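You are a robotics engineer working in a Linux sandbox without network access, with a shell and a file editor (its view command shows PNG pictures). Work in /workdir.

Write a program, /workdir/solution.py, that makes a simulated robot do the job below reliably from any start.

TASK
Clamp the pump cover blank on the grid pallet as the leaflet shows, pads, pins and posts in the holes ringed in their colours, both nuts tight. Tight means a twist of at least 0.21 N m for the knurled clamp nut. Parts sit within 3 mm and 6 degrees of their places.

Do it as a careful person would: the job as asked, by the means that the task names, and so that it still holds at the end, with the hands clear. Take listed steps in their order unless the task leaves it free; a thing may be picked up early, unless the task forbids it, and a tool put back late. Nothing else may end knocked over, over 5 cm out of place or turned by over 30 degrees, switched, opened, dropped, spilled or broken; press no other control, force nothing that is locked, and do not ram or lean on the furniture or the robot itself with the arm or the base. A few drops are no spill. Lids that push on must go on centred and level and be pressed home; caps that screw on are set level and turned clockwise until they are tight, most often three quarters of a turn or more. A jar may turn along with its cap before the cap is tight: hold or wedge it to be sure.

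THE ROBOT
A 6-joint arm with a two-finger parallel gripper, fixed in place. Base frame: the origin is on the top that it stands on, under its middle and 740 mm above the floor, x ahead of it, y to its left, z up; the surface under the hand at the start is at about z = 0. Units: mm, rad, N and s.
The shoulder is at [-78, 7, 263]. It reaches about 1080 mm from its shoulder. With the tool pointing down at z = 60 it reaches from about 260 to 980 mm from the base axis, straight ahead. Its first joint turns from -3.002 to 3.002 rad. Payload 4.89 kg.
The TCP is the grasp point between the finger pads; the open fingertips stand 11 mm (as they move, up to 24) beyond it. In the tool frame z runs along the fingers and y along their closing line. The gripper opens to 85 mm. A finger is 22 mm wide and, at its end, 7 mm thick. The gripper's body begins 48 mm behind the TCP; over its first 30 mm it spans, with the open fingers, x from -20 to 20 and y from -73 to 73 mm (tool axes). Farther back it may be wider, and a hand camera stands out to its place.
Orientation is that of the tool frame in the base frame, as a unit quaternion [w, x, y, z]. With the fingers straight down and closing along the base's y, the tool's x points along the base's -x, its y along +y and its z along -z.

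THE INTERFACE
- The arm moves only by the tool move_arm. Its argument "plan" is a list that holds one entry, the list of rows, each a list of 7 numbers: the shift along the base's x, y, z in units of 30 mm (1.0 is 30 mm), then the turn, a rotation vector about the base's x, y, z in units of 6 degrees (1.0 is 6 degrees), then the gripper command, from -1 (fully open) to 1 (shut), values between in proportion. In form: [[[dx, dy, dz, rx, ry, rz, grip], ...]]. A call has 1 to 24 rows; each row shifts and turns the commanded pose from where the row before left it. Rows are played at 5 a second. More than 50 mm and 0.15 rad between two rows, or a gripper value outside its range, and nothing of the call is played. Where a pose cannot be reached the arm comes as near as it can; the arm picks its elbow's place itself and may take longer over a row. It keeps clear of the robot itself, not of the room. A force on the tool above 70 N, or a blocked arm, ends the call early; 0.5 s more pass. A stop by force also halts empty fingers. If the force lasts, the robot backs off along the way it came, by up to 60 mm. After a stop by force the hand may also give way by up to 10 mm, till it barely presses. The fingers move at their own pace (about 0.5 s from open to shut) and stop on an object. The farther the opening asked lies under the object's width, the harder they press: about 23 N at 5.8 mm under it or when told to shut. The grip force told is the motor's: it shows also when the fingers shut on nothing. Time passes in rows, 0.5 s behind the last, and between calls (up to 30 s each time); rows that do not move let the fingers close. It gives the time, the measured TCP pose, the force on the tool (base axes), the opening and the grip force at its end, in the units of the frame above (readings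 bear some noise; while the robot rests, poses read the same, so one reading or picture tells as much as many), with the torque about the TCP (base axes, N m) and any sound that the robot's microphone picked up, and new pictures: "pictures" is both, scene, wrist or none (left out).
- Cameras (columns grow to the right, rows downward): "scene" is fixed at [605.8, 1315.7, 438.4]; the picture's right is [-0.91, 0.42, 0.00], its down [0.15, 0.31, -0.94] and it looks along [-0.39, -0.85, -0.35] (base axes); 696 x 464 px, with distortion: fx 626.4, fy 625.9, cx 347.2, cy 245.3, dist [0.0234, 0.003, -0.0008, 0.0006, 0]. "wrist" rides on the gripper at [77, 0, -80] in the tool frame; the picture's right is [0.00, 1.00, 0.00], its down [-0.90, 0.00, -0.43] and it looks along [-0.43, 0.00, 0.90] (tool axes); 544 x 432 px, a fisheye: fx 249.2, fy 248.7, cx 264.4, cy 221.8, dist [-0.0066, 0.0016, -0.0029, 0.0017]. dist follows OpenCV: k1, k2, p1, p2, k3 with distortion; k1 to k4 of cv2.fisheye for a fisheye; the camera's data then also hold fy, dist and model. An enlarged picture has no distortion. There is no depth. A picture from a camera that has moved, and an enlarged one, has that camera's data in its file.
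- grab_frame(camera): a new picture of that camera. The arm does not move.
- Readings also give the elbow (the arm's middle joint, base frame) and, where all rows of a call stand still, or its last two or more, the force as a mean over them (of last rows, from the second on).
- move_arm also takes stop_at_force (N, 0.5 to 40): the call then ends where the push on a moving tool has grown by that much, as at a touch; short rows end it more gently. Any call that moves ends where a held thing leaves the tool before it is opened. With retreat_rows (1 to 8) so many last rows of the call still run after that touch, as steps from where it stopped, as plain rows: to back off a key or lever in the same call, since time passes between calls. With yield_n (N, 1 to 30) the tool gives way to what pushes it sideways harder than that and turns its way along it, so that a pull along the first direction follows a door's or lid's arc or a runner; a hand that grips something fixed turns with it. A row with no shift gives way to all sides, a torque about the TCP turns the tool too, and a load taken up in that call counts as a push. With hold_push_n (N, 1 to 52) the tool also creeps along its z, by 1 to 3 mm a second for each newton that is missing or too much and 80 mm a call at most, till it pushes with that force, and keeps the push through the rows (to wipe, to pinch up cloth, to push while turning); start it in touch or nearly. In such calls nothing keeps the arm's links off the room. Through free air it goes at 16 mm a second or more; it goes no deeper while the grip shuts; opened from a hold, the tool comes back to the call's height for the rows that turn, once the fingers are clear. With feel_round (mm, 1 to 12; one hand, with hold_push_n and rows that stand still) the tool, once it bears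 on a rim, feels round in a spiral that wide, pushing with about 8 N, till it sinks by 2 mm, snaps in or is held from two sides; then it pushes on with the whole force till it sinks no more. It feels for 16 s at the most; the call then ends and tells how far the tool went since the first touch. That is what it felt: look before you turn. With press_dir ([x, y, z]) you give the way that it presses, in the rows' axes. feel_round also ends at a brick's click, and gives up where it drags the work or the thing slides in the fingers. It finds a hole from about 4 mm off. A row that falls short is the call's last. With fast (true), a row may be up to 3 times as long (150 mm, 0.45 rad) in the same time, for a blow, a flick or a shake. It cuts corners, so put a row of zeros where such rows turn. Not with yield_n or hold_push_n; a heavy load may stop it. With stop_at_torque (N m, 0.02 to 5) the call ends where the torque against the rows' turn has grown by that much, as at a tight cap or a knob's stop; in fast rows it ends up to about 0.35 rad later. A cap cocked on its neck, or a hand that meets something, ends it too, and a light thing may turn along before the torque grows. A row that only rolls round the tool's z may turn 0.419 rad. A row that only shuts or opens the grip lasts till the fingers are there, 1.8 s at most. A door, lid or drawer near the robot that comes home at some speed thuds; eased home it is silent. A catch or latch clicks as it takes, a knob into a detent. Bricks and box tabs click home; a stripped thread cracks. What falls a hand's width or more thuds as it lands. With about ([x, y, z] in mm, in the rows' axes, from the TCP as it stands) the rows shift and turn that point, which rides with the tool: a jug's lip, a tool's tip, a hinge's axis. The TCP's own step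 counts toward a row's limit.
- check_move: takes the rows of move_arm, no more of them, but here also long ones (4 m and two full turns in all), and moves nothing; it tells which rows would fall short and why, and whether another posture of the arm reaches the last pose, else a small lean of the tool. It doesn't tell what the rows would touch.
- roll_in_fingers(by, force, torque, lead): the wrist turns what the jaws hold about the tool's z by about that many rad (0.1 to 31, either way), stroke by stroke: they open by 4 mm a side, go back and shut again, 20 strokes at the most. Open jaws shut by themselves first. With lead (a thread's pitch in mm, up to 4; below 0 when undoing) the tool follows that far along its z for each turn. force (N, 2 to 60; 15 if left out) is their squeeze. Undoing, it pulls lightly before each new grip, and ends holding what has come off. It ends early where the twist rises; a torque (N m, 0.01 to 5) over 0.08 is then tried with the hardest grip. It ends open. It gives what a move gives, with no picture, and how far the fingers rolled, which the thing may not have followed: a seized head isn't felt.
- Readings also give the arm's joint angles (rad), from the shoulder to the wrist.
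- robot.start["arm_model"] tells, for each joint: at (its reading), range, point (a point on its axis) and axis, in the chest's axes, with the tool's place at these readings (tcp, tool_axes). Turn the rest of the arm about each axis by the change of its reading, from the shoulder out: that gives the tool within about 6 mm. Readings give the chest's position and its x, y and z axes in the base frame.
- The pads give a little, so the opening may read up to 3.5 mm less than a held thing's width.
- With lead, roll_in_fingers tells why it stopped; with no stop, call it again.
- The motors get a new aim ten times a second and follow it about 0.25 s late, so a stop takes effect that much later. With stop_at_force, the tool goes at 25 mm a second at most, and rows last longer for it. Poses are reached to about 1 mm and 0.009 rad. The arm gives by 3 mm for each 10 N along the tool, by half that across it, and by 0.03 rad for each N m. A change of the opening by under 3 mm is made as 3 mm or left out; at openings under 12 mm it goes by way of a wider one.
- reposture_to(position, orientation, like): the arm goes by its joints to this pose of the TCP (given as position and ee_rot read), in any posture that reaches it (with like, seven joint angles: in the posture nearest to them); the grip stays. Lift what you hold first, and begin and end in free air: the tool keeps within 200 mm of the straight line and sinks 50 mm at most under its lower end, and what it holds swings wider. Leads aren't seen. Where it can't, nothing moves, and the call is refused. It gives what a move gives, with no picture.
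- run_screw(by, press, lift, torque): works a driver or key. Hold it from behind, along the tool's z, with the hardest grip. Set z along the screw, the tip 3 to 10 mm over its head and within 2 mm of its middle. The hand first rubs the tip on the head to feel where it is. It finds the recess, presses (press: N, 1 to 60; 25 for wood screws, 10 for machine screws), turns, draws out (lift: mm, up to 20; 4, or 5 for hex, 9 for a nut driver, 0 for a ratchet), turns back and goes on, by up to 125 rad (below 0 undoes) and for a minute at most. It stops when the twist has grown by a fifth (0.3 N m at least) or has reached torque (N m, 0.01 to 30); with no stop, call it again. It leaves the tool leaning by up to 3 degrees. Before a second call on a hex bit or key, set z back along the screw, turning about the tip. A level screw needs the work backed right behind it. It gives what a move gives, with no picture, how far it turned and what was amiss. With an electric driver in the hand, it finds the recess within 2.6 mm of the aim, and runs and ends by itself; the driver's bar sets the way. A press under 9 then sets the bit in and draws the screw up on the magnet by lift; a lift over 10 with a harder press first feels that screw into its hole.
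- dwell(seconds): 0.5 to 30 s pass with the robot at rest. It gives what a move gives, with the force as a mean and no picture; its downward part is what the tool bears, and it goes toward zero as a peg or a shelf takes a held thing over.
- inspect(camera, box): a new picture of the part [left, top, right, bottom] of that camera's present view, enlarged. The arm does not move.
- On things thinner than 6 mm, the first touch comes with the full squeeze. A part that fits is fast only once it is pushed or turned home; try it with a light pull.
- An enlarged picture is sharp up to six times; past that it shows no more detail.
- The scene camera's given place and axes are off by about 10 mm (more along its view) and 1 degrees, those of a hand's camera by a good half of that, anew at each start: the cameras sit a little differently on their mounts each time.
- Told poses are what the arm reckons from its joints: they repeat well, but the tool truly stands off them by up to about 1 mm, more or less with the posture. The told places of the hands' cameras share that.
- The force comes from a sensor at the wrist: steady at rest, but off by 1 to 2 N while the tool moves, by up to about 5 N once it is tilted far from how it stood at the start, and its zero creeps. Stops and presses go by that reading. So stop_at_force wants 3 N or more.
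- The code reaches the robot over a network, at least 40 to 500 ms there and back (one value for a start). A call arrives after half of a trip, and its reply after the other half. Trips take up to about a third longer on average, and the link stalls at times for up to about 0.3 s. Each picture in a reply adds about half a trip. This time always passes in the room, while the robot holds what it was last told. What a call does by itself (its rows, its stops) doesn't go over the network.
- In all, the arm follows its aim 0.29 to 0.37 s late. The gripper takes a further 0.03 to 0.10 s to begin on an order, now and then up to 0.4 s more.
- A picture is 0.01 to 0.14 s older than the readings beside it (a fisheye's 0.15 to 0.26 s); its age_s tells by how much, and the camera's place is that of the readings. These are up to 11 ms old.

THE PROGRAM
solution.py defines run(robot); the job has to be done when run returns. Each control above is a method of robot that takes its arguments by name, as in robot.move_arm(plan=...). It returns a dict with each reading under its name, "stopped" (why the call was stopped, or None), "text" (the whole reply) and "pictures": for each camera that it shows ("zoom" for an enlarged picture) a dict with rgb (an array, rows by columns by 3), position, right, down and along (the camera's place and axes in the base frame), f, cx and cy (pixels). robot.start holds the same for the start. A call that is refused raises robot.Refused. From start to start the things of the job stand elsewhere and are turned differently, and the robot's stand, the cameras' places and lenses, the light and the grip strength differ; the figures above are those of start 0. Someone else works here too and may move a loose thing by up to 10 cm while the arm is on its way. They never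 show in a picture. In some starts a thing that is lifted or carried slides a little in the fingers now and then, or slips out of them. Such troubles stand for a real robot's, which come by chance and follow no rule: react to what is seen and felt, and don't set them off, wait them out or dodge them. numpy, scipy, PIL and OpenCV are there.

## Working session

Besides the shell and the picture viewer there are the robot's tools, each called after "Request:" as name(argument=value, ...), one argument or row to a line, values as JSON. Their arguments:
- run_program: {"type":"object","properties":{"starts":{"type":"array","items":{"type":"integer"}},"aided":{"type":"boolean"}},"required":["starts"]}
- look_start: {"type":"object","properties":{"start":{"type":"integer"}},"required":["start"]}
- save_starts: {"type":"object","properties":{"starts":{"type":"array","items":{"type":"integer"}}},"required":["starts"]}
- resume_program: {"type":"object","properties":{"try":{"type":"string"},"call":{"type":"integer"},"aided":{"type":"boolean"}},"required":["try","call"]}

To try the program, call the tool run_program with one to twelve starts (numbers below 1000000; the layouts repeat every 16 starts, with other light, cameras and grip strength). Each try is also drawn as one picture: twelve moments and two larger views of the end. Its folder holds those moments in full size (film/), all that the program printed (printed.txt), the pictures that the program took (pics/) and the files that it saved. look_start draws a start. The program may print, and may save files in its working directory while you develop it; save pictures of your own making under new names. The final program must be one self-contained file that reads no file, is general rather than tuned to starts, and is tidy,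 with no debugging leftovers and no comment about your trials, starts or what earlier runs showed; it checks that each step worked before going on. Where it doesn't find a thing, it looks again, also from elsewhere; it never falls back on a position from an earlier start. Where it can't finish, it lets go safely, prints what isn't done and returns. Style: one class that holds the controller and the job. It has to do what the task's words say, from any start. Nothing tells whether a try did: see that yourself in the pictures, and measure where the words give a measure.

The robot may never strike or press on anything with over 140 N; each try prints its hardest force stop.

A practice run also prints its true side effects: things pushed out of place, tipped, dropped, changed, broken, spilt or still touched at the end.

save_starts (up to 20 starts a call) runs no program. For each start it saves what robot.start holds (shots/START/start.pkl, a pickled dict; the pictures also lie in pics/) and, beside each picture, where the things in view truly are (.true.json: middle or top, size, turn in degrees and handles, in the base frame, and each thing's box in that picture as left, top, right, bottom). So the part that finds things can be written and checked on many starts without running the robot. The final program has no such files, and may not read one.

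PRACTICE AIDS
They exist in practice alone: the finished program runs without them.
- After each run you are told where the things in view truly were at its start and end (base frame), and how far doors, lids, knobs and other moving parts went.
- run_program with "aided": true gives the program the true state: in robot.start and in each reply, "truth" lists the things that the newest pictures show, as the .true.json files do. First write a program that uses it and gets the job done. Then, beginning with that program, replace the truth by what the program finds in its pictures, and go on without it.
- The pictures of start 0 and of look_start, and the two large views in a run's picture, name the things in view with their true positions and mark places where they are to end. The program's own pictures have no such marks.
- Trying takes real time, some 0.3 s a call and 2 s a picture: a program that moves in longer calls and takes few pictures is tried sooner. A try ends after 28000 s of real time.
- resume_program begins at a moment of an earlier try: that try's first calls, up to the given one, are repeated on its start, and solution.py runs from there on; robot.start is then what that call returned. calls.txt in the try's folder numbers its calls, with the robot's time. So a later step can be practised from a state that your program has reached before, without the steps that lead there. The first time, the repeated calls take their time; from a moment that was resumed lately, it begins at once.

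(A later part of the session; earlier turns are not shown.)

```bash
cd /workdir && cat src/00_head.py src/10_geometry.py src/20_arm.py
```

```text
"""Clamps the pump cover blank on the grid pallet, step by step as the leaflet shows.

All things are found with the hand camera, by fitting their outlines to the edges in its pictures.
Poses are 4 x 4 matrices in the base frame (mm). A part's frame lies in the middle of its foot.
"""
from itertools import product
from types import SimpleNamespace as Record

import cv2
import numpy as np
from scipy.fft import fft2, ifft2
from scipy.ndimage import gaussian_filter1d
from scipy.optimize import least_squares
from scipy.spatial.transform import Rotation

UP = np.array([0.0, 0.0, 1.0])

# The arm: its shoulder, its links, and the joint ranges in which it keeps off its own mast.
SHOULDER = np.array([60.0, 0.0, 263.0])
UPPER_ARM, FOREARM, SIDE_STEP, WRIST, HAND = 425.0, 392.0, 134.0, 100.0, 242.3
JOINTS_LOW = np.array([-1.82, -0.60, 0.25, -1.00, 0.35, -2.95])
JOINTS_HIGH = np.array([2.40, 1.80, 2.76, 4.60, 2.80, 2.95])
FULL_OPENING = 85.0
BACK_OFF = 70.0  # how far from a part the hand stops for a last look
FLOOR = 45.0  # what lies on the table is crossed at least this high, known or not
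CARRY = 26.0  # how high over the table a part is carried, so that it would not fall far
HOVER = 18.0  # how far above its entry a part stops for a last look
DETOUR = 3.0  # the cost of setting a part down to take it afresh
DRAG_PUSH = 8.0  # how hard the tips bear on a part that they drag, over what the sensor reads in free air

# The pallet's frame has x along its grid of holes and y away from its red stripe.
PITCH, DECK = 35.0, 18.0
RINGS = {"pad": [(-1, 1), (-1, -1), (1, 0)], "pin": [(0, 1), (1, -1)], "post": [(-3, 0), (3, 0)]}
STUDS, STUD_TOP = (-70.0, 70.0), 84.0
PEGS = tuple(RINGS)
ROUND = PEGS + ("washer", "nut")
THINGS = {"pad": 3, "pin": 2, "blank": 1, "post": 2, "arm": 2, "washer": 2, "nut": 2, "holder": 1}

# The parts in the leaflet's order. width: where the fingers take it; tips: how high over its foot they
# end; seat: the height of its foot when it is home; entry: how far it goes in on the way there;
# slack: how far short of its seat it may seem to be when it is let go.
PARTS = {
    "pad": Record(width=20, tips=15.5, seat=6, entry=12, slack=6.5),
    "pin": Record(width=16, tips=15.5, seat=6, entry=12, slack=6.5),
    "blank": Record(width=40, tips=16, seat=38, entry=16, slack=5),
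    "post": Record(width=18, tips=23, seat=6, entry=12, slack=6.5),
    "arm": Record(width=22, tips=3, seat=50, entry=34, slack=4),
    "washer": Record(width=22, tips=2.3, seat=66, entry=18, slack=6),
    "nut": Record(width=30, tips=3, seat=76, entry=8, slack=11),
}
NUT_TORQUE, THREAD_LEAD = 0.3, 1.25

# Colours are complex numbers, log(red / green) + j log(green / blue); a hue is the angle of one.
HUES = {"pad": 1.29, "nut": 1.08, "pin": 0.17, "post": 3.96}
TABLE_COLOUR = 0.12 + 0.12j

# How the pallet is viewed: distance, slant, side, the tool's yaw, and the line of sight in the tool's axes.
PALLET_VIEWS = (
    (330, 0, 0, -2.4, (-0.1, 0)), (220, 0, 0, -1.6, (-0.6, 0)), (250, 0.4, 3.1, -1.5, (-0.1, 0)),
    (220, 0, 0, -0.8, (-0.1, 0.45)), (330, 0, 0, 0, (-0.1, -0.4)), (250, 0.4, 1.2, 0, (-0.1, 0)),
    (250, 0.4, 0, 0.5, (-0.1, 0)), (200, 0, 0, 0.8, (-0.1, 0)), (330, 0, 0, 0.8, (-0.5, 0)),
    (330, 0, 0, 1.6, (-0.1, 0.4)), (250, 0.4, -1.2, 2, (-0.1, 0)), (220, 0, 0, 2.4, (-0.1, -0.45)),
)

# How far a fit may move a thing that rests on a known surface: mm along x, y, z, then rad about them.
RESTING = (10, 10, 0.3, 0.001, 0.001, 0.2)
FREE = (10, 10, 10, 0.3, 0.3, 0.3)


class PalletJob:
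    """The controller and the job."""

    def __init__(self, robot):
        self.robot = robot
        self.mishaps = RuntimeError, ValueError, IndexError, robot.Refused
        self.shapes = self.make_shapes()
        self.things = [self.thing("stand", np.eye(4))]
        self.pallet = None
        self.held = None
        self.lost = None
        self.refuted = []
        self.tried = []
        self.mounts = []
        self.camera_fix = np.eye(4)
        self.joint_errors = np.zeros(6)
        self.opening = FULL_OPENING
        self.note(robot.start)
        self.make_view(robot.start["pictures"]["wrist"])

    # ------------------------------------------------------------------ geometry

    @staticmethod
    def pose(shift=(0, 0, 0), turn=(0, 0, 0)):
        """The pose with this origin and this rotation vector."""
        pose = np.eye(4)
        pose[:3, :3] = Rotation.from_rotvec(turn).as_matrix()
        pose[:3, 3] = shift
        return pose

    @staticmethod
    def carry(pose, points):
        """Points of a pose's frame in the outer frame; a stack of poses gives a stack of results."""
        if pose.ndim == 2:
            return points @ pose[:3, :3].T + pose[:3, 3]
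        return points @ pose[:, :3, :3].transpose(0, 2, 1) + pose[:, None, :3, 3]

    @staticmethod
    def shifted(pose, shift):
        moved = pose.copy()
        moved[..., :3, 3] += shift
        return moved

    @staticmethod
    def turn_between(start, end):
        return Rotation.from_matrix(end[:3, :3] @ start[:3, :3].T).as_rotvec()

    def hand_down(self, place, yaw, lean=0.0):
        """A tool pose that points down, turned by yaw and leaned about its closing line."""
        return self.pose(place, yaw * UP) @ self.pose(turn=(0, np.pi + lean, 0))

    @staticmethod
    def outline(corners, radius, spacing=2.0):
        """Points and outward normals round a convex polygon (anticlockwise) grown by radius."""
        corners = np.array(corners, float).reshape(-1, 2)
        sides = np.roll(corners, -1, axis=0) - corners
        facing = np.arctan2(-sides[:, 0], sides[:, 1])
        points, angles = [], []
        for corner, side, before, after in zip(corners, sides, np.roll(facing, 1), facing):
            sweep = (after - before) % (2 * np.pi) or 2 * np.pi
            count = max(round(sweep * radius / spacing), 24 * (len(corners) == 1))
            arc = before + sweep * (np.arange(count) + 0.5) / max(count, 1)
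            count = round(np.linalg.norm(side) / spacing)
            along = (np.arange(count) + 0.5) / max(count, 1)
            points += [np.tile(corner, (len(arc), 1)), corner + along[:, None] * side]
            angles += [arc, np.full(count, after)]
        angles = np.concatenate(angles)
        normals = np.c_[np.cos(angles), np.sin(angles)]
        return np.vstack(points) + radius * normals, normals

    @staticmethod
    def prism(outline, low, high):
        """A convex solid: its outline and heights, and the planes that bound it."""
        points, normals = outline
        sides = np.unique(np.c_[normals, 0 * points[:, 0], (points * normals).sum(1)].round(4), axis=0)
        planes = np.vstack([sides, [0, 0, 1, high], [0, 0, -1, -low]])
        corners = np.vstack([np.c_[points, np.full(len(points), z)] for z in (low, high)])
        return Record(points=points, normals=normals, low=low, high=high, planes=planes, corners=corners)

    def cylinder(self, radius, low, high, x=0.0, y=0.0):
        return self.prism(self.outline([x, y], radius), low, high)

    def block(self, xs, ys, zs, radius=0.0, spacing=3.0):
        left, right, near, far = xs[0] + radius, xs[1] - radius, ys[0] + radius, ys[1] - radius
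        corners = [(left, near), (right, near), (right, far), (left, far)]
        return self.prism(self.outline(corners, radius, spacing), *zs)

    def make_shapes(self):
        """Every kind of thing as convex solids, its body first, with the holes and rings on them as marks.

        berth is how far the arm keeps off a thing, and blur how far its outline may be off in a picture.
        """
        cylinder, block = self.cylinder, self.block

        def shape(solids, marks=(), berth=1.0, blur=0.0, **more):
            corners = np.vstack([solid.corners for solid in solids])
            middle = (corners.min(0) + corners.max(0)) / 2
            size = np.linalg.norm(corners - middle, axis=1).max()
            return Record(solids=solids, marks=marks, berth=berth, blur=blur, corners=corners, middle=middle,
                          size=size, **more)

        def ring(radius, z, x=0.0, y=0.0):
            return cylinder(radius, z, z, x, y)

        def bore(radius, z, x=0.0):
            return [ring(radius, 0, x), ring(radius, z, x)]

        deck = [ring(5.15, DECK, i * PITCH, j * PITCH) for i in range(-3, 4) for j in (-1, 0, 1)
                if (abs(i), j) != (2, 0)]
        deck += [ring(9.3, DECK, i * PITCH, j * PITCH) for places in RINGS.values() for i, j in places]
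        deck += [block((-115, 115), (-53.6, -47.2), (DECK, DECK))]
        arm = self.outline([(-40, -11), (26, -11), (40, -6), (40, 6), (26, 11), (-40, 11)], 0)
        wedge = self.outline([(-96.5, 0), (96.5, 0), (38.5, 265)], 0, 10)
        wall = block((105, 400), (0, 1500), (-1500, 1500), spacing=150)
        return {
            "stand": shape([block((-150, 150), (-214, 127), (60, 100), spacing=90),
                            cylinder(115, 0, 60), cylinder(80, 100, 330, *SHOULDER[:2])], berth=8, blur=3.5),
            "leaflet": shape([self.prism(wedge, -210, 210), wall], berth=6),
            "pallet": shape([block((-124.5, 124.5), (-57.5, 51.5), (0.5, DECK), 5)]
                            + [cylinder(4, DECK, STUD_TOP, x) for x in STUDS], deck, face=DECK),
            "holder": shape([block((-85, 85), (-45, 45), (0, 17), 5)],
                            [ring(5.2, 17, x, y) for x in (-63, -21, 21, 63) for y in (-23, 23)], face=17),
            "pad": shape([cylinder(9.9, 12.6, 31.9), cylinder(4.9, 1, 12.6)], face=31.9),
            "pin": shape([cylinder(7.95, 12.6, 29.9), cylinder(4.8, 1, 12.6), cylinder(3.95, 29.9, 46.5)],
                         face=29.9),
            "post": shape([cylinder(8.95, 12.5, 43.9), cylinder(4.85, 1, 12.5), cylinder(3.5, 43.9, 50.5)],
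                          face=43.9),
            "blank": shape([block((-45, 45), (-48, 48), (0, 11.8), 8), cylinder(19.85, 11.8, 33.9)],
                           [ring(10.8, 33.9), ring(4.2, 11.8, 0, 35), ring(4.2, 11.8, 35, -35)], face=11.8),
            "arm": shape([self.prism(arm, 0, 16)], bore(4.6, 16, 6) + bore(4.1, 16, -29), face=16),
            "washer": shape([cylinder(10.9, 0, 9.7)], bore(4.4, 9.7), face=9.7),
            "nut": shape([cylinder(15, 3, 13.5), cylinder(9, 0, 3)], bore(4.3, 13.5), face=13.5),
        }

    @staticmethod
    def thing(kind, pose, views=()):
        """A thing in the room. views fix its pose where it does not simply rest; seat is set once it is home."""
        return Record(kind=kind, pose=pose, views=list(views), seat=None)

    def middle(self, thing):
        return self.carry(thing.pose, self.shapes[thing.kind].middle)

    def lowest(self, thing):
        return self.carry(thing.pose, self.shapes[thing.kind].corners)[:, 2].min()

    def look_alikes(self, thing):
        """The poses in which a part takes up about the same room as in its own, which comes first."""
        turns = {"blank": np.outer((1, 2, 3), np.pi / 2 * UP), "arm": [np.pi * UP],
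                 "pad": [(np.pi, 0, 0)], "nut": [(np.pi, 0, 0)]}.get(thing.kind, [])
        middle = self.shapes[thing.kind].middle
        return [thing.pose] + [thing.pose @ self.pose(middle, turn) @ self.pose(-middle) for turn in turns]

    def distance(self, thing, points):
        """How far the points are from a thing; negative inside it."""
        local = self.carry(np.linalg.inv(thing.pose), points.reshape(-1, 3))
        nearest = np.full(len(local), np.inf)
        for solid, first in product(self.shapes[thing.kind].solids, range(0, len(local), 4000)):
            batch = slice(first, first + 4000)
            beyond = local[batch] @ solid.planes[:, :3].T - solid.planes[:, 3]
            aside, along = beyond[:, :-2].max(1), beyond[:, -2:].max(1)
            outside = np.hypot(aside.clip(0), along.clip(0))
            nearest[batch] = np.minimum(nearest[batch], outside + np.maximum(aside, along).clip(max=0))
        return nearest.reshape(points.shape[:-1])

    def gaps(self, points, part):
        """How far the points are from the nearest thing other than this part."""
        return np.min([self.distance(thing, points) for thing in self.things if thing is not part], axis=0)

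    @staticmethod
    def hidden(solids, points, eye, blur=0.0):
        """Which points have one of the solids, grown by blur, between them and the eye."""
        hidden = np.zeros(len(points), bool)
        for solid in solids:
            gap = solid.planes[:, 3] + blur - 0.15 - points @ solid.planes[:, :3].T
            rate = (eye - points) @ solid.planes[:, :3].T
            leaving = rate > -1e-9
            share = gap / np.where(leaving, rate.clip(1e-9), rate)
            hidden |= np.where(leaving, 0, share).max(1) < np.where(leaving, share, 1).min(1)
        return hidden

    def contour(self, kind, pose, eye):
        """Points and tangents of the edges that a thing shows to the eye, and which of them are marks."""
        shape = self.shapes[kind]
        eye = self.carry(np.linalg.inv(pose), eye)
        rims, points, tangents = [], [], []
        for solid in shape.solids:
            facing = ((eye[:2] - solid.points) * solid.normals).sum(1)
            front = facing > 0
            for z, face_seen in (solid.low, eye[2] < solid.low), (solid.high, eye[2] > solid.high):
                rims.append((solid.points[front | face_seen], solid.normals[front | face_seen], z))
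            for i in np.flatnonzero(front != np.roll(front, 1)):
                if solid.normals[i] @ solid.normals[i - 1] > 0.9:
                    z = np.arange(solid.low + 1, solid.high - 0.5, 2.0)
                    grazed = solid.points[i if abs(facing[i]) < abs(facing[i - 1]) else i - 1]
                    points.append(np.c_[np.tile(grazed, (len(z), 1)), z])
                    tangents.append(np.tile(UP, (len(z), 1)))
        for rim, normals, z in rims + [(mark.points, mark.normals, mark.high) for mark in shape.marks]:
            points.append(np.c_[rim, np.full(len(rim), z)])
            tangents.append(np.c_[-normals[:, 1], normals[:, 0], np.zeros(len(rim))])
        points, tangents = np.vstack(points), np.vstack(tangents)
        shown = ~self.hidden(shape.solids, points, eye)
        marks = np.arange(len(points))[::-1] < sum(len(mark.points) for mark in shape.marks)
        return self.carry(pose, points[shown]), tangents[shown] @ pose[:3, :3].T, marks[shown]

    # ------------------------------------------------------------------ the arm and its room

    @staticmethod
    def joints(tools):
        """The joint angles for a stack of tool poses; not a number where there are none."""
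        x, y, z = (tools[:, :3, i] for i in range(3))
        wrist = tools[:, :3, 3] - HAND * z - SHOULDER
        with np.errstate(invalid="ignore", divide="ignore"):
            pan = np.arctan2(wrist[:, 1], wrist[:, 0]) - np.arcsin(SIDE_STEP / np.hypot(*wrist[:, :2].T))
            ahead = np.c_[np.cos(pan), np.sin(pan), 0 * pan]
< truncated lines 284-289 >
...elbow))
        pitch = lift + elbow + np.arctan2(-back[:, 2], -(back * ahead).sum(1))
        swing = np.arccos((z * left).sum(1).clip(-1, 1))
        return np.c_[pan, lift, elbow, pitch, swing, np.arctan2(-(y * back).sum(1), (x * back).sum(1))]

    @staticmethod
    def posture(joints):
        """The tool poses for a stack of joint angles, with the places of the arm's links."""
        pan, lift, elbow, pitch, swing, roll = joints.T[:, :, None]
        ahead = np.hstack([np.cos(pan), np.sin(pan), 0 * pan])
        left = np.cross(UP, ahead)
        bend = SHOULDER + UPPER_ARM * (np.sin(lift) * ahead + np.cos(lift) * UP)
        forearm = bend + FOREARM * (np.sin(lift + elbow) * ahead + np.cos(lift + elbow) * UP)
        back = -np.cos(pitch - lift - elbow) * ahead - np.sin(pitch - lift - elbow) * UP
        wrist = forearm + SIDE_STEP * left - WRIST * back
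        z = np.cos(swing) * left + np.sin(swing) * np.cross(back, left)
        x = np.cos(roll) * back + np.sin(roll) * np.cross(z, back)
        tools = np.tile(np.eye(4), (len(joints), 1, 1))
        tools[:, :3] = np.stack([x, np.cross(z, x), z, wrist + HAND * z], axis=2)
        links = [wrist, wrist + 0.5 * WRIST * back, wrist + WRIST * back, forearm + 0.5 * SIDE_STEP * left]
        links += [forearm + share * (bend - forearm) for share in (0, 0.2, 0.4)]
        return Record(tools=tools, links=np.stack(links, axis=1), left=left, bend=bend)

    @staticmethod
    def fingertip(opening):
        """How far the fingertips stand beyond the TCP at this opening."""
        return 11 + 57.15 * (np.sqrt(1 - (opening / 114.3 - 0.094) ** 2) - 0.76)

    def hand_balls(self, opening):
        """The hand as balls (x, y, z, radius) in the tool frame."""
        tip, half = self.fingertip(opening), opening / 2
        balls = [(0, 0, z, 42) for z in (-115, -150, -190)]
        balls += [(0, 0, -70, 24), (-42, 0, -86, 22), (-42, 0, -105, 22)]
        balls += [(84, 0, -88, 27), (86, 0, -104, 23), (55, 0, -115, 19)]
        for side in -1, 1:
            balls += [(x, side * (half + 3.5), tip - z, 3.7) for x in (-8, -3, 3, 8) for z in (3.2, 9, 15)]
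            balls += [(x, side * (half + 7), tip - z, 7.5) for x in (-4, 4) for z in (23, 33)]
            balls += [(x, side * (half + 14), tip - z, 14.5) for x in (-6, 6) for z in (50, 66)]
            balls += [(0, side * 28, -78, 21)]
            knuckle = np.array([53 + 0.1 * opening, -63 - 0.28 * opening])
            balls += [(0, side * y, z, 13) for y, z in np.linspace(knuckle, (half + 18, tip - 54), 4)[:3]]
        return np.array(balls)

    def room(self, tools, opening, ignore=(), load=None, floor=0.0):
        """The least gap (mm, up to 30) round the arm at each tool pose; negative where it cannot be.

        load holds points of a carried part in the tool frame.
        """
        joints = self.joints(tools)
        valid = ((joints > JOINTS_LOW) & (joints < JOINTS_HIGH)).all(1)
        room = np.full(len(tools), -100.0)
        if not valid.any():
            return room
        arm, balls = self.posture(joints[valid]), self.hand_balls(opening)
        if load is not None:
            balls = np.vstack([balls, np.c_[load, np.full(len(load), 2.0)]])
        centres = np.concatenate([self.carry(tools[valid], balls[:, :3]), arm.links], axis=1)
        radii = np.r_[balls[:, 3], np.full(arm.links.shape[1], 60.0)]
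        heights = centres[..., 2] - radii - floor
        gaps = np.minimum(30.0, np.where(radii < 5, 4 * heights, heights) - 4)
        for thing in self.things:
            if not any(thing is other for other in (self.held, *ignore)):
                shape = self.shapes[thing.kind]
                middle = self.carry(thing.pose, shape.middle)
                near = np.linalg.norm(centres - middle, axis=2) < shape.size + radii + shape.berth + 30
                gap = self.distance(thing, centres[near]) - radii[np.nonzero(near)[1]] - shape.berth
                gaps[near] = np.minimum(gaps[near], gap)
        for start, end in ((SHOULDER + 0 * arm.left, SHOULDER + 160 * arm.left),
                           (SHOULDER + 138 * arm.left, arm.bend + 138 * arm.left)):
            link, offsets = (end - start)[:, None], centres[:, :len(balls) + 1] - start[:, None]
            share = ((offsets * link).sum(2) / (link ** 2).sum(2)).clip(0, 1)
            gap = np.linalg.norm(offsets - share[..., None] * link, axis=2) - radii[:len(balls) + 1] - 75
            gaps[:, :len(balls) + 1] = np.minimum(gaps[:, :len(balls) + 1], gap)
        room[valid] = gaps.min(1)
        return room

    def room_along(self, starts, shifts, opening, ignore=(), load=None):
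        """The least room on straight moves that begin at a stack of tool poses."""
        steps = int(np.linalg.norm(shifts, axis=-1).max() / 15) + 2
        room = np.full(len(starts), 30.0)
        for share in np.linspace(0, 1, steps):
            free = room > -5
            moved = self.shifted(starts, share * shifts)[free]
            room[free] = np.minimum(room[free], self.room(moved, opening, ignore, load))
        return room

    def load_points(self, kind, pose):
        """A sparse set of points on the rims and faces of a part in that pose."""
        points = np.vstack([self.shapes[kind].corners * (share, share, 1) for share in (1, 0.7, 0.4, 0.1)])
        return self.carry(pose, points[np.unique((points / 9).round(), axis=0, return_index=True)[1]])

    def effort(self, tools, start=None):
        """How far the joints have to turn to get to each tool pose."""
        start = self.joints((self.tool if start is None else start)[None])
        return np.nan_to_num(abs(self.joints(tools) - start) @ [2, 1, 1, 1, 1, 0.5], nan=20)

    # ------------------------------------------------------------------ moving

    def true_pose(self, reckoned):
        """Where the tool truly is when the arm reckons it at this pose."""
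        joints = self.joints(reckoned[None])
        return reckoned if np.isnan(joints).any() else self.posture(joints + self.joint_errors).tools[0]

    def note(self, reading):
        """Takes over a reading of the robot."""
        w, x, y, z = reading["ee_rot"]
        self.reading = reading
        self.measured = self.pose(reading["position"], Rotation.from_quat([x, y, z, w]).as_rotvec())
        self.put_tool(self.true_pose(self.measured))
        return reading

    def put_tool(self, pose):
        self.tool = pose
        if self.held:
            self.held.pose = pose @ self.held.grip

    def arrived(self, goal):
        """Whether the tool is at the goal. A reading is noisier than a move, so one that agrees is passed over."""
        miss = np.linalg.norm((self.tool - goal)[:3, 3]) + 100 * np.linalg.norm(self.turn_between(self.tool, goal))
        if miss < 2.5:
            self.put_tool(goal)
        return miss < 9

    def row(self, shift=(0, 0, 0), turn=(0, 0, 0)):
        grip = 1 - 2 * self.opening / FULL_OPENING
        return [float(value) for value in (*np.divide(shift, 30), *np.degrees(turn) / 6, grip)]

    def rows(self, poses, step):
        """The rows that lead from where the tool is through the poses, in steps of at most step mm."""
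        rows = []
        for start, end in zip([self.tool, *poses], poses):
            shift, turn = end[:3, 3] - start[:3, 3], self.turn_between(start, end)
            count = int(max(np.linalg.norm(shift) / step, np.linalg.norm(turn) / 0.14)) + 1
            rows += [self.row(shift / count, turn / count)] * count
        return rows

    def play(self, rows, **options):
        """Plays rows and tells whether a stop ended them early."""
        for first in range(0, len(rows), 24):
            if self.note(self.robot.move_arm(plan=[rows[first:first + 24]], **options))["stopped"]:
                return True
        return False

    def move(self, *poses, step=45.0):
        """Goes through the poses in free air and checks that the tool has arrived."""
        if self.play(self.rows(poses, step) + [self.row()]) or not self.arrived(poses[-1]):
            raise RuntimeError(f"a move ended early: {self.reading['stopped'] or 'out of reach'}")

    def touch(self, goal, force):
        """Goes slowly toward a pose and tells whether the tool met something on the way."""
        return self.play(self.rows([goal], 3.0), stop_at_force=force) or not self.arrived(goal)

    def set_opening(self, opening):
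        self.opening = float(min(opening, FULL_OPENING))
        self.play([self.row()] * 5)

    def accepted(self, poses):
        """Asks the robot whether it can go through the poses without meeting itself."""
        poses = [poses[i] for i in np.unique(np.linspace(0, len(poses) - 1, 24).round().astype(int))]
        rows = [self.row(end[:3, 3] - start[:3, 3], self.turn_between(start, end))
                for start, end in zip([self.tool, *poses], poses)]
        return "would fall short" not in self.robot.check_move(plan=[rows])["text"]

    def sweep(self, start, end, count=1):
        """At least count tool poses on the way from start to end, with all joints turning evenly."""
        first, last = self.joints(np.array([start, end]))
        if np.isnan(first + last).any():
            return None
        count = max(count, np.linalg.norm(end[:3, 3] - start[:3, 3]) / 25, abs(last - first).max() / 0.1)
        return self.posture(np.linspace(first, last, int(count) + 2)[1:]).tools

    @staticmethod
    def cheapest_way(costs, start, end):
        """The cells of a grid of costs that make the cheapest way from start to end; None if there is none."""
        steps = np.array([step for step in product((-1, 0, 1), repeat=2) if any(step)])
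        lengths = np.linalg.norm(steps, axis=1)[:, None, None]
        left = np.full(costs.shape, np.inf)
        left[end] = 0
        for _ in range(2 * sum(costs.shape)):
            padded = np.pad(left, 1, constant_values=np.inf)
            onward = np.array([np.roll(padded, -step, (0, 1))[1:-1, 1:-1] for step in steps]) + lengths * costs
            left = np.minimum(left, onward.min(0))
        way, best = [start], steps[onward.argmin(0)]
        while way[-1] != end and left[start] < np.inf:
            way.append(tuple(way[-1] + best[way[-1]]))
        return np.array(way) if way[-1] == end else None

    def ground_way(self, start, end):
        """Level points for the held part from start to end, round other things rather than over them."""
        cell, margin = 14.0, 12
        corner = np.minimum(start, end)[:2] - margin * cell
        first, last = (tuple(((point[:2] - corner) / cell).round().astype(int)) for point in (start, end))
        spots = corner + cell * np.moveaxis(np.indices(np.maximum(first, last) + margin), 0, 2)
        costs = 1 + (330 - np.linalg.norm(spots - SHOULDER[:2], axis=2)).clip(0) / 20
        for height in 10, 80:
            gaps = self.gaps(np.insert(spots, 2, height, axis=2), self.held) - self.shapes[self.held.kind].size
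            costs += 2 - 2 * np.tanh(gaps / 16)
        cells = self.cheapest_way(costs, first, last)
        inner = gaussian_filter1d(corner + cell * cells, 1.5, axis=0, mode="nearest")[1:-1]
        return np.vstack([start[:2], inner, end[:2]])

    def low_route(self, goal, then=()):
        """A free way to the goal on which the held part stays low, or None. then is to follow it."""
        part, ends = self.held, np.array([self.tool, goal])
        load = self.load_points(part.kind, part.grip)
        middle = self.carry(part.grip, self.shapes[part.kind].middle[None])
        ground = self.ground_way(*self.carry(ends, middle)[:, 0]) @ [1, 1j]
        tools = self.sweep(self.tool, goal, len(ground) - 2)
        if tools is None:
            return None
        tools = np.vstack([ends[:1], tools])
        ground = np.interp(np.linspace(0, 1, len(tools)), np.linspace(0, 1, len(ground)), ground)
        tools[:, :2, 3] += np.c_[ground.real, ground.imag] - self.carry(tools, middle)[:, 0, :2]
        heights = CARRY + np.arange(-2, 18) * 8.0
        lifts = heights - self.carry(tools, load)[..., 2].min(1, keepdims=True)
        grid = self.shifted(np.repeat(tools[:, None], len(heights), axis=1), lifts[..., None] * UP)
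        room = self.room(grid.reshape(-1, 4, 4), self.reading["width"], load=load).reshape(lifts.shape)
        first, last = ((index, abs(lifts[index]).argmin()) for index in (0, len(tools) - 1))
        onward = 2.0 * np.arange(len(tools))[:, None] - 1
        least = np.minimum(room[first] + onward, room[last] + onward[::-1]).clip(max=5)
        cramp = np.maximum(14 - room, CARRY - heights).clip(0)
        cells = self.cheapest_way(np.where(room > least, 1 + heights / 40 + cramp ** 2 / 4, np.inf), first, last)
        if cells is None or min(room[first], room[last]) < -10 or max(abs(lifts[first]), abs(lifts[last])) > 8:
            return None
        way = [*grid[tuple(cells[1:-1].T)], goal]
        return way if self.accepted(way + list(then)) else None

    def detours(self, goal):
        """Pairs of poses that may lead to the goal, the plainest first: higher up, further back, more upright."""
        def away(end, lift, slant, righting):
            turn = self.pose(end[:3, 3], righting * np.cross(UP, end[:3, 2]))
            return self.shifted(turn @ self.shifted(end, -end[:3, 3]), lift * (UP - slant * (UP + end[:3, 2])))

        lifts = sorted(product((0, 60, 130, 220, 320), repeat=2), key=sum)
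        for righting, (first, last), slant in product((0, 0.5), lifts, (0, 1, 2)):
            yield away(self.tool, first, slant, righting), away(goal, last, slant, righting)

    def route(self, goal, then=()):
        """A free way to the goal, or None: back off, cross over, come in. then is to follow it."""
        load = self.held and self.load_points(self.held.kind, self.held.grip)
        opening = self.reading["width"]
        ends = self.room(np.array([self.tool, goal]), opening, load=load)
        least = min(ends[0] - 1, 5), 10, np.clip(ends[1] - 1, 0, 5)
        asked = 0
        for out, over in self.detours(goal):
            legs = [self.sweep(self.tool, out), self.sweep(out, over), self.sweep(over, goal)]
            if all(leg is not None and self.room(leg, opening, load=load, floor=floor).min() > gap
                   for leg, floor, gap in zip(legs, (0, FLOOR, 0), least)):
                way = list(np.vstack(legs))
                if self.accepted(way + list(then)):
                    return way
                asked += 1
                if asked == 2:
                    break
        return None

    def travel(self, goals, then=lambda index: ()):
        """Goes to the first of the goals that has a free way to it, and gives its index."""
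        for index, goal in enumerate(goals[:24]):
            way = (self.held and self.low_route(goal, then(index))) or self.route(goal, then(index))
            if way:
                self.move(*way)
                return index
        raise RuntimeError("no free way leads there")
```

```bash
cd /workdir && cat src/60_handle.py
```

```text
    # ------------------------------------------------------------------ choosing grips

    def resting(self, kind, tool, width):
        """How a part is best put down from a grip: its pose over the origin, its tilt, and what that costs.

        It is to stand as nearly upright as the hand allows. A flat one may be let go aslant, to tip flat.
        """
        shape, balls, options = self.shapes[kind], self.hand_balls(width + 8), []
        for tilt in 0, 0 if kind in PEGS else 0.75, np.pi / 2, np.pi:
            pose = self.pose(turn=(0, tilt, 0)) @ self.pose(turn=-np.arctan2(tool[1, 2], tool[0, 2]) * UP)
            foot = self.carry(pose, np.vstack([shape.corners, 0 * UP]))[:, 2].min()
            hand = self.carry(pose @ tool, balls[:, :3])[:, 2] - balls[:, 3] - np.where(balls[:, 3] < 5, 1.2, 5)
            pose[:3, 3] = *-self.carry(pose, shape.middle)[:2], -min(foot, hand.min())
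            if (pose @ tool)[2, 2] < -0.53:
                options.append(Record(pose=pose, tilt=tilt, cost=3.5 * tilt + max(foot - hand.min(), 0)))
        return min(options, key=lambda option: option.cost)

    def grip(self, kind, tool, turns, width, cost, along=0.0, skew=0.0):
        """One style of grip: the tool's poses in the part's frame, for each turn about the part's axis.

        A skewed grip comes at the part out of true, and turns it into line as the fingers shut.
        """
        tools, holds = (np.array([self.pose((along, 0, 0), (turn + aside) * UP) @ tool for turn in turns])
                        for aside in (skew, 0))
        lean = np.arccos(np.clip(-tool[2, 2], -1, 1))
        return Record(tools=tools, holds=holds, width=width, span=(width + 28 * abs(np.sin(skew))) / np.cos(skew),
                      lean=lean, cost=cost + 4 * abs(skew) + 0.6 * (tool[2, 0] < -1e-6),
                      detour=DETOUR + 3 * min(lean, 1) + self.resting(kind, holds[0], width).cost,
                      direct=not skew and lean < (0.01 if kind == "nut" else 1))

    def grips(self, kind):
        """The ways to take a part: from its top with the hand leaning, from its foot, and from its side."""
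        part, shape, grips = PARTS[kind], self.shapes[kind], []
        body = shape.solids[0]
        all_round, either_way = np.arange(24) * np.pi / 12, np.array([0, np.pi])
        upside_down = self.pose((body.low + body.high - 2) * UP, (np.pi, 0, 0))

        def from_top(lean, width, corner=None, lower=0.0):
            corner = corner or np.clip((2.5 if part.tips < 10 else 6) / (np.tan(abs(lean)) + 1e-6), 4, 11)
            side = 1 if lean > 0 else -1
            tool = self.hand_down((side * corner, 0, part.tips - lower), 0, lean)
            return tool @ self.pose((side * 11, 0, -self.fingertip(width)))

        def from_side(lean, width, height, depth, roll=0.0):
            return self.hand_down(height * UP, 0, lean) @ self.pose((depth - self.fingertip(width)) * UP, roll * UP)

        for lean in [0.0] + [side * lean for lean in (0.1, 0.2, 0.35, 0.5, 0.65, 0.8, 0.95) for side in (1, -1)]:
            if kind == "arm":
                for skew, along in product((0, 0.3, -0.3, 0.6, -0.6), (-8, -22, 10)):
                    grips.append(self.grip(kind, from_top(lean, part.width), either_way, part.width,
                                           0.3 * (along != -8), along, skew))
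                grips.append(self.grip(kind, from_top(lean, 80), either_way + np.pi / 2, 80, 3))
                continue
            tools = [from_top(lean, part.width)]
            if kind in HUES:
                tools.append(upside_down @ tools[0])
            if kind in PEGS and abs(lean) > 0.6:
                clear_of_table = 22 * np.cos(lean) - part.width / 2 + 2
                tools += [from_top(lean, part.width, clear_of_table, lower) for lower in (1.5, 8)]
            grips += [self.grip(kind, tool, all_round, part.width, 0.1 * rank) for rank, tool in enumerate(tools)]
        if kind in ROUND:
            for slant, side, along in product((-0.4, 0, 0.4), (1, -1), (0, 6, -6)):
                depth = (part.width / 2 - 2.5 - 11 * abs(np.sin(slant))) / np.cos(slant)
                tool = from_side(side * (np.pi / 2 + slant), part.width, (body.low + body.high) / 2 + along, depth)
                grips.append(self.grip(kind, tool, all_round, part.width, 0.1 * abs(along)))
        if kind == "arm":
            grips += [self.grip(kind, from_side(side * np.pi / 2, 80, 8, 6), either_way + np.pi / 2, 80, 3)
                      for side in (1, -1)]
        if kind != "blank":
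            length = np.ptp(shape.corners[:, 2]) + 2 * (kind in PEGS)
            for roll in np.pi / 2, -np.pi / 2:
                tool = from_side(np.pi / 2, length, shape.middle[2], 5 * (kind in PEGS), roll)
                grips.append(self.grip(kind, tool, all_round, length, 2))
        return grips

    def rate(self, tools, opening, ignore, rise, back_off=0.0):
        """What it costs to work at each tool pose, with room to rise and to back off; infinite if there is none."""
        free = self.room(tools, opening, ignore) > 0
        for shifts in np.tile(rise * UP, (len(tools), 1)), -back_off * tools[:, :3, 2]:
            if free.any():
                free[free] = self.room_along(tools[free], shifts[free], opening, ignore) > 0
        costs = np.full(len(tools), np.inf)
        if free.any():
            tools = tools[free]
            tilt = np.arccos((-tools[:, 2, 2]).clip(-1, 1))
            cramp = 10 - self.room(self.shifted(tools, 10 * UP), opening, ignore).clip(max=10)
            costs[free] = 3 * tilt + 3 * tilt ** 2 + 0.02 * cramp ** 2 + 0.05 * self.effort(tools)
        return costs

    def rate_pick(self, part, grip, opening):
        """What it costs to take a part by each turn of a grip; one like a grip that has missed costs more."""
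        tools = part.pose @ grip.tools
        costs = self.rate(tools, opening, [part], 15, BACK_OFF)
        for shutting in np.arange(grip.width, opening - 4, 12):
            free = costs < np.inf
            costs[free] += np.where(self.room(tools[free], shutting, [part]) > -3, 0, np.inf)
        return costs + 4 * self.times_tried(tools)

    def times_tried(self, tools):
        """For each tool pose, how many grips that missed, and how many drags, ended in one like it."""
        aside = np.linalg.inv(np.reshape(self.tried, (-1, 1, 4, 4))) @ tools
        near = np.linalg.norm(aside[..., :3, 3], axis=-1) < 12
        return (near & (abs(aside[..., 1, 1] * aside[..., 2, 2]) > 0.9)).sum(0)

    def plan_picks(self, parts, seat, play):
        """The best ways to pick up one of the parts, each with whether it can go straight on to the seat.

        play is how much wider than the part the fingers are to stand as they come round it.
        """
        def least_cost(grip):
            return grip.cost + (6 * grip.lean if grip.direct else grip.detour)

        plans = []
        for grip, part in product(sorted(self.grips(parts[0].kind), key=least_cost), parts):
            if len(plans) > 12 and least_cost(grip) > min(plan.cost for plan in plans) + 2.5:
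                break
            opening = min(grip.span + play, FULL_OPENING)
            picking = self.rate_pick(part, grip, opening)
            placing = np.full(len(picking), np.inf)
            if grip.direct and picking.min() < np.inf:
                placing = self.rate(self.pallet.pose @ seat @ grip.holds, grip.width + 8, [part], BACK_OFF)
            if part.kind in ROUND:
                placing[:] = placing.min()
            costs = grip.cost + picking + np.minimum(placing, grip.detour)
            plans += [Record(part=part, width=grip.width, opening=opening, tool=grip.tools[i], hold=grip.holds[i],
                             cost=costs[i], direct=placing[i] < grip.detour)
                      for i in np.argsort(costs)[:3] if costs[i] < np.inf]
        return sorted(plans, key=lambda plan: plan.cost)

    # ------------------------------------------------------------------ handling parts

    def forget(self, part):
        """Strikes a part from the list; the search for it begins where it was last known."""
        self.things = [thing for thing in self.things if thing is not part]
        self.lost = part

    def refute(self, part):
        """Strikes a part from the list as one that may never have been there."""
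        self.forget(part)
        self.refuted.append(Record(kind=part.kind, middle=self.middle(part)))

    def look_again(self, part):
        """Fits a part anew in a close view, whichever way round it lies."""
        known, best, place = part.pose, 0.0, part.pose
        view = self.close_view(self.middle(part), self.shapes[part.kind].size + 15)
        for (x, y), pose in product(product((0, -4, 4), repeat=2), self.look_alikes(part)):
            if best < 0.75 or x == y == 0:
                part.pose = self.shifted(pose, (x, y, 0))
                self.fit(part, [view] + part.views, FREE if part.views else RESTING, reaches=(4, 3, 3, 2, 1, 0.7))
                match = self.match(part, [view])
                if match > best:
                    best, place = match, part.pose
        if best < (0.42 if np.linalg.norm((place - known)[:3, 3]) < 2.5 else 0.58):
            part.pose = known
            self.refute(part)
            raise RuntimeError(f"the {part.kind} is no longer where it was")
        part.pose = place
        if part.views:
            self.settle(part)

    def holding(self):
        """Whether the fingers stand as far apart as the held part is wide."""
        return self.held is not None and -4 < self.reading["width"] - self.held.width < 2

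    def reach_for(self, plans):
        """Brings the open fingers round a part by the first plan that can be carried out, and gives that plan."""
        tools = np.array([plan.part.pose @ plan.tool for plan in plans])
        self.set_opening(plans[0].opening)
        chosen = self.travel(tools @ self.pose(-BACK_OFF * UP), lambda index: [tools[index]])
        plan, part = plans[chosen], plans[chosen].part
        self.set_opening(plan.opening)
        self.look_again(part)
        tool = part.pose @ plan.tool
        if np.linalg.norm(tool[:3, 3] - tools[chosen, :3, 3]) > 5 \
                or np.linalg.norm(self.turn_between(tool, tools[chosen])) > 0.15:
            raise RuntimeError(f"the {part.kind} lies otherwise than it seemed")
        self.move(tool @ self.pose(-45 * UP), step=15)
        if self.touch(tool, 10):
            self.tried.append(tool)
            self.forget(part)
            raise RuntimeError(f"the fingers met something on the way to the {part.kind}")
        return plan

    def pick(self, kind, seat):
        """Picks up the handiest loose part of a kind, and tells whether it can go straight to its seat.

        A part that has come to lie on something is taken first, since it may be in the way.
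        """
        loose = [thing for thing in self.things if thing.kind == kind and thing.seat is None]
        loose = [part for part in loose if self.lowest(part) > 5] or loose
        if not loose:
            raise RuntimeError(f"there is no {kind} to be found")
        plans = self.plan_picks(loose, seat, 12) or self.plan_picks(loose, seat, 5)
        if not plans:
            self.drag_clear(loose[0])
            raise RuntimeError(f"the {kind} had to be dragged clear")
        plan = self.reach_for(plans)
        self.held = part = plan.part
        part.grip, part.width = np.linalg.inv(plan.hold), plan.width
        self.set_opening(0)
        if not self.holding():
            self.tried.append(self.tool)
            if self.reading["width"] < 3:
                self.refute(part)
            raise RuntimeError(f"the fingers did not get the {kind}")
        self.lift_clear()
        return plan.direct

    def lift_clear(self):
        """Raises the held part straight off the table, or out of whatever it is in or on."""
        part, foot = self.held, self.lowest(self.held)
        rise = 12 if foot < 3 else np.clip(STUD_TOP + HOVER - foot, 0, PARTS[part.kind].entry + HOVER)
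        self.move(self.shifted(self.tool, rise * UP), step=15)

    def plan_drags(self, part):
        """Ways to drag a part to a freer place: a pose with the edge of the shut tips on its top, and a pull."""
        body = self.carry(part.pose, self.shapes[part.kind].solids[0].corners)
        top = np.r_[body[:, :2].mean(0), body[:, 2].max()]
        asides = np.vstack([share * (body - top) * (1, 1, 0) for share in (0, 0.4, 0.8)])
        asides = asides[np.unique((5 * asides / self.shapes[part.kind].size).round(), axis=0, return_index=True)[1]]
        asides = asides[(self.distance(part, top + asides) < 2) | ~asides.any(1)]
        points = self.load_points(part.kind, self.shifted(part.pose, 3 * UP))
        angles = np.arange(24) * np.pi / 12
        pulls = np.vstack([length * np.c_[np.cos(angles), np.sin(angles), 0 * angles] for length in (15, 30, 45)])
        passing = self.gaps(points + np.array([0.3, 0.6, 1])[:, None, None, None] * pulls[:, None], part).min((0, 2))
        pulls = pulls[passing > min(self.gaps(points, part).min(), 1) - 1.5]
        freedom = sum(self.gaps(top + height * UP + pulls, part) for height in (20, 60)) / 2
        pulls = pulls[np.argsort(0.05 * np.linalg.norm(pulls, axis=1) - freedom)]
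        tools, costs = [], []
        for lean, (x, y) in product((0.4, 0.7, 1.0, 1.18), ((1, 0), (-1, 0), (0, 1), (0, -1))):
            edge = self.pose(turn=(lean * y, -lean * x, 0)) @ self.pose((-11 * x, -7 * y, -self.fingertip(0)))
            for aside, yaw in product(asides, angles):
                tools.append(self.hand_down(top + aside, yaw) @ edge)
                costs.append(abs(y) + 0.2 * np.linalg.norm(aside))
        tools = np.array(tools)
        costs += np.where(self.room(self.shifted(tools, 5 * UP), 0) > 0, 0, np.inf)
        costs[costs < np.inf] += self.rate(tools[costs < np.inf], 0, [part], 5, BACK_OFF)
        tools = tools[np.argsort(costs)[:min(np.isfinite(costs).sum(), 80)]]
        ways = [(tool, pull) for pull in pulls[:12]
                for tool in tools[self.room_along(tools, pull, 0, [part]) > 0][:2]]
        return sorted(ways, key=lambda way: self.times_tried(self.shifted(*way)).sum())

    def drag_clear(self, part):
        """Drags a part that the fingers cannot get round to a freer place."""
        ways = self.plan_drags(part)
        try:
            self.set_opening(0)
            tool, pull = ways[self.travel([tool @ self.pose(-BACK_OFF * UP) for tool, _ in ways])]
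            self.tried.append(self.shifted(tool, pull))
            self.move(self.shifted(tool, 5 * UP), step=15)
            push = DRAG_PUSH + self.reading["contact_force"][2]
            met = self.touch(self.shifted(tool, -8 * UP), 5)
            if met:
                rows = self.rows([self.shifted(self.tool, pull)], 1.6)
                self.play([self.row()] * 6 + rows, hold_push_n=max(push, 1), press_dir=[0, 0, -1])
            raised = self.shifted(self.tool, 6 * UP)
            self.move(raised, raised @ self.pose(-BACK_OFF * UP), step=15)
            if not met:
                raise RuntimeError(f"there is no {part.kind} where one seemed to be")
        except RuntimeError:
            self.refute(part)
            raise
        part.pose = self.shifted(part.pose, pull / 2)
        self.forget(part)

    def view_past_fingers(self):
        return self.close_view(self.carry(self.tool, np.array([20.0, 0, 40])), 130)

    def check_grip(self, view):
        """Tells whether a view shows that the held part has slid along the pads, and notes where to.

        A picture tells too little of a small shift along the line of sight, so that does not count.
        """
        if not self.holding():
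            raise RuntimeError(f"the {self.held.kind} has left the fingers")
        part, known, closing = self.held, self.held.pose, self.tool[:3, 1]
        onward = np.cross(closing, UP) / np.linalg.norm(np.cross(closing, UP))
        axes = np.c_[onward, closing, np.cross(onward, closing)]
        corners = self.shapes[part.kind].corners
        sights = self.carry(known, corners) - view.camera[:3, 3]
        sights /= np.linalg.norm(sights, axis=1, keepdims=True)
        best = max(self.fit(part, [view], (0.6, 0.2, 0.6, 0.003, 0.015, 0.003), axes, (2, 1.5, 1, 0.7)) + 0.1, 0.5)
        place = known
        for x, z in product((0, -4, 4, -8, 8), (0, -5, -10)):
            if best < 0.78 or x == z == 0:
                part.pose = self.shifted(known, axes @ (x, 0, z))
                match = self.fit(part, [view], (3, 0.2, 2, 0.003, 0.06, 0.003), axes, (4, 3, 2, 1.5, 1, 0.7, 0.7))
                if match > best:
                    best, place = match, part.pose
        shifts = self.carry(place, corners) - self.carry(known, corners)
        slid = np.linalg.norm(np.cross(shifts, sights), axis=1).max() > 2
        if slid:
            part.grip = np.linalg.inv(self.tool) @ place
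        self.put_tool(self.tool)
        return slid

    def check_pallet(self, view):
        """Tells whether a view shows the pallet in its place; if not, it is looked for from further off."""
        known = self.pallet.pose
        in_place = self.fit(self.pallet, [view], (1.5, 1.5, 0.1, 1e-4, 1e-4, 0.003), reaches=(2, 1.5, 1, 0.7)) > 0.55
        self.put_pallet(self.pallet.pose if in_place else known)
        if not in_place and not any(self.refind_pallet(self.look_at(known[:3, 3], 380, 240, slant), 130)
                                    for slant in (0, 0.4)):
            raise RuntimeError("the pallet is not to be seen")
        return in_place

    def bring_over(self, places, rise, back_off=0.0):
        """Carries the held part to that far above the best of these poses, and gives that pose."""
        part = self.held
        tools = places @ np.linalg.inv(part.grip)
        costs = self.rate(tools, part.width + 8, [part], BACK_OFF, back_off)
        order = np.argsort(costs)[:np.isfinite(costs).sum()]
        return places[order[self.travel(self.shifted(tools[order], rise * UP), lambda index: [tools[order[index]]])]]

    def let_go(self, direction):
        """Opens the fingers a little and draws them off that way."""
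        part, self.held = self.held, None
        self.set_opening(part.width + 8)
        self.move(self.shifted(self.tool, 20 * direction), step=10)
        self.move(self.shifted(self.tool, (BACK_OFF - 20) * direction))

    def free_places(self, part):
        """Poses on the table that have room for a part and are handy for the arm."""
        grid = np.array(list(product(range(-300, 301, 20), range(-130, 201, 20), [8])))
        spots = self.carry(self.pallet.pose, grid)
        gaps = self.gaps(spots, part) - self.shapes[part.kind].size
        remote = (abs(np.linalg.norm((spots - SHOULDER)[:, :2], axis=1) - 520) - 130).clip(0)
        merit = gaps.clip(max=60) - remote - 0.03 * np.linalg.norm(spots - self.middle(part), axis=1)
        best = [spots[i] * (1, 1, 0) for i in np.argsort(-merit)[:12] if gaps[i] > 5]
        turns = np.arange(12) * np.pi / 6
        return np.reshape([self.pose(spot, turn * UP) for spot in best for turn in turns], (-1, 4, 4))

    def set_aside(self):
        """Puts the held part on a free spot of the table; one that cannot stand is laid ready for a better grip."""
        part = self.held
        rest, places = self.resting(part.kind, np.linalg.inv(part.grip), part.width), self.free_places(part)
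        if rest.tilt and part.kind in PEGS:
            ready = self.rate(places @ self.hand_down(30 * UP, np.pi, -0.65), 30, [part], 15, BACK_OFF) < np.inf
            places = places[ready] if ready.any() else places
        place = self.bring_over(places @ rest.pose, CARRY, BACK_OFF)
        self.check_grip(self.view_past_fingers())
        tool = place @ np.linalg.inv(part.grip)
        self.move(self.shifted(tool, 20 * UP))
        self.touch(self.shifted(tool, -10 * UP), 6)
        self.let_go(-self.tool[:3, 2])
        part.pose, part.views = place, []
        if rest.cost > 1:
            self.forget(part)
            self.examine(part.kind, self.middle(part), [place])
        else:
            part.pose[2, 3] = 0

    def put_down(self):
        """Frees the hand of what it holds: sets that aside or, where that cannot be done, straight down."""
        try:
            if self.holding():
                self.lift_clear()
                self.set_aside()
        except RuntimeError as trouble:
            print(f"Cannot set the part aside: {trouble}.")
        part = self.held
        if self.holding():
            self.touch(self.shifted(self.tool, -(self.lowest(part) + 10) * UP), 6)
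            self.let_go(-self.tool[:3, 2])
        elif part:
            self.held = None
            self.set_opening(max(self.reading["width"], part.width) + 8)
        if part:
            self.forget(part)

    def lower_onto(self, seat):
        """Lowers the held part into its seat till it bears; a nut ends on the top of its stud."""
        part, entry = self.held, PARTS[self.held.kind].entry
        turns = np.arange(24 if part.kind in ROUND else 1) * np.pi / 12
        seats = np.array([seat @ self.pose(turn=turn * UP) for turn in turns])
        if part.kind == "nut":
            seats = seats[abs(self.joints(self.pallet.pose @ seats @ np.linalg.inv(part.grip))[:, 5] + 1) < 1.3]

        def too_high():
            if not self.holding():
                raise RuntimeError(f"the {part.kind} has left the fingers")
            return part.pose[2, 3] - (self.pallet.pose @ seat)[2, 3] > PARTS[part.kind].slack

        found_afresh = False
        for _ in range(3):
            turned = np.linalg.inv(self.pallet.pose) @ self.bring_over(self.pallet.pose @ seats, entry + HOVER)
            view = self.view_past_fingers()
            if self.check_grip(view) and part.kind == "nut":
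                raise RuntimeError("the nut has slid off the middle of the fingers")
            found_afresh = not found_afresh and not self.check_pallet(view)
            if found_afresh:
                continue
            goal = self.pallet.pose @ turned @ np.linalg.inv(part.grip)
            self.move(self.shifted(goal, (entry + HOVER) * UP), self.shifted(goal, (entry + 9) * UP), step=15)
            self.touch(self.shifted(goal, -6 * UP), 9)
            if too_high():  # go on from where the chamfer has led it
                self.touch(self.shifted(self.tool, (goal[2, 3] - self.tool[2, 3] - 6) * UP), 9)
            if too_high():
                self.feel_round()
            if too_high():
                self.check_grip(self.view_past_fingers())
            if not too_high():
                return
            self.lift_clear()
        raise RuntimeError(f"the {part.kind} does not go home")

    def feel_round(self):
        self.play([self.row()] * 5, hold_push_n=9, feel_round=3, press_dir=[0, 0, -1])

    def tighten(self):
        """Turns the nut between the fingers till the twist is reached."""
        for _ in range(4):
            reading = self.note(self.robot.roll_in_fingers(by=20, force=20, torque=NUT_TORQUE, lead=THREAD_LEAD))
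            self.opening = reading["width"]
            if "rose to the torque" in reading["text"]:
                return
        raise RuntimeError("the nut does not get tight")

    def screw_on(self):
        """Starts the held nut on its thread under a light push, tries it with a pull, and runs it down."""
        start = self.shifted(self.tool, 3 * UP)
        for attempt in range(3):
            if attempt:
                self.move(start)
                self.feel_round()
            self.play([self.row()] * 5, hold_push_n=4)
            self.play([self.row(turn=-0.2 * UP)] * 10, hold_push_n=4)
            if self.touch(self.shifted(self.tool, 5 * UP), 8):
                return self.tighten()
        raise RuntimeError("the nut does not take the thread")

    def retighten(self, nut):
        """Takes a nut that is on its stud and turns it tight."""
        grip = self.grips("nut")[0]
        tools = nut.pose @ grip.tools
        costs = self.rate(tools, grip.width + 12, [nut], BACK_OFF) + abs(self.joints(tools)[:, 5] + 0.5)
        self.reach_for([Record(part=nut, opening=grip.width + 12, tool=grip.tools[i]) for i in np.argsort(costs)[:8]])
        self.tighten()
        self.move(self.shifted(self.tool, BACK_OFF * UP), step=15)

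    def shows_in(self, part, seat):
        """Whether a close view from where the hand is shows the part in its seat."""
        part.pose = self.pallet.pose @ seat
        view = self.close_view(self.middle(part), self.shapes[part.kind].size + 15)
        return self.fit(part, [view], (1, 1, 0.5, 0.005, 0.005, 0.02), reaches=(2, 1.5, 1, 0.7)) > 0.55

    def examine_seat(self, kind, seat, point):
        """Looks for a part that was lost near a point of the pallet; it may be home after all."""
        self.check_pallet(self.look_at(self.carry(self.pallet.pose, DECK * UP), 300, 140))
        home = self.pallet.pose @ seat
        self.examine(kind, point, [self.shifted(home, rise * UP) for rise in range(0, PARTS[kind].entry + 3, 4)])
        for part in self.things:
            if part.kind == kind and self.over(part, seat) < 3:
                turn = np.cross(home[:3, 2], part.pose[:3, 2]) if kind in ROUND else self.turn_between(home, part.pose)
                if np.linalg.norm(turn) < 0.08 and part.pose[2, 2] > 0:
                    if kind == "nut":
                        part.pose, part.views = self.shifted(home, (part.pose - home)[:3, 3]), []
                    elif abs(part.pose[2, 3] - home[2, 3]) < 3:
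                        part.pose, part.seat = home, seat
```

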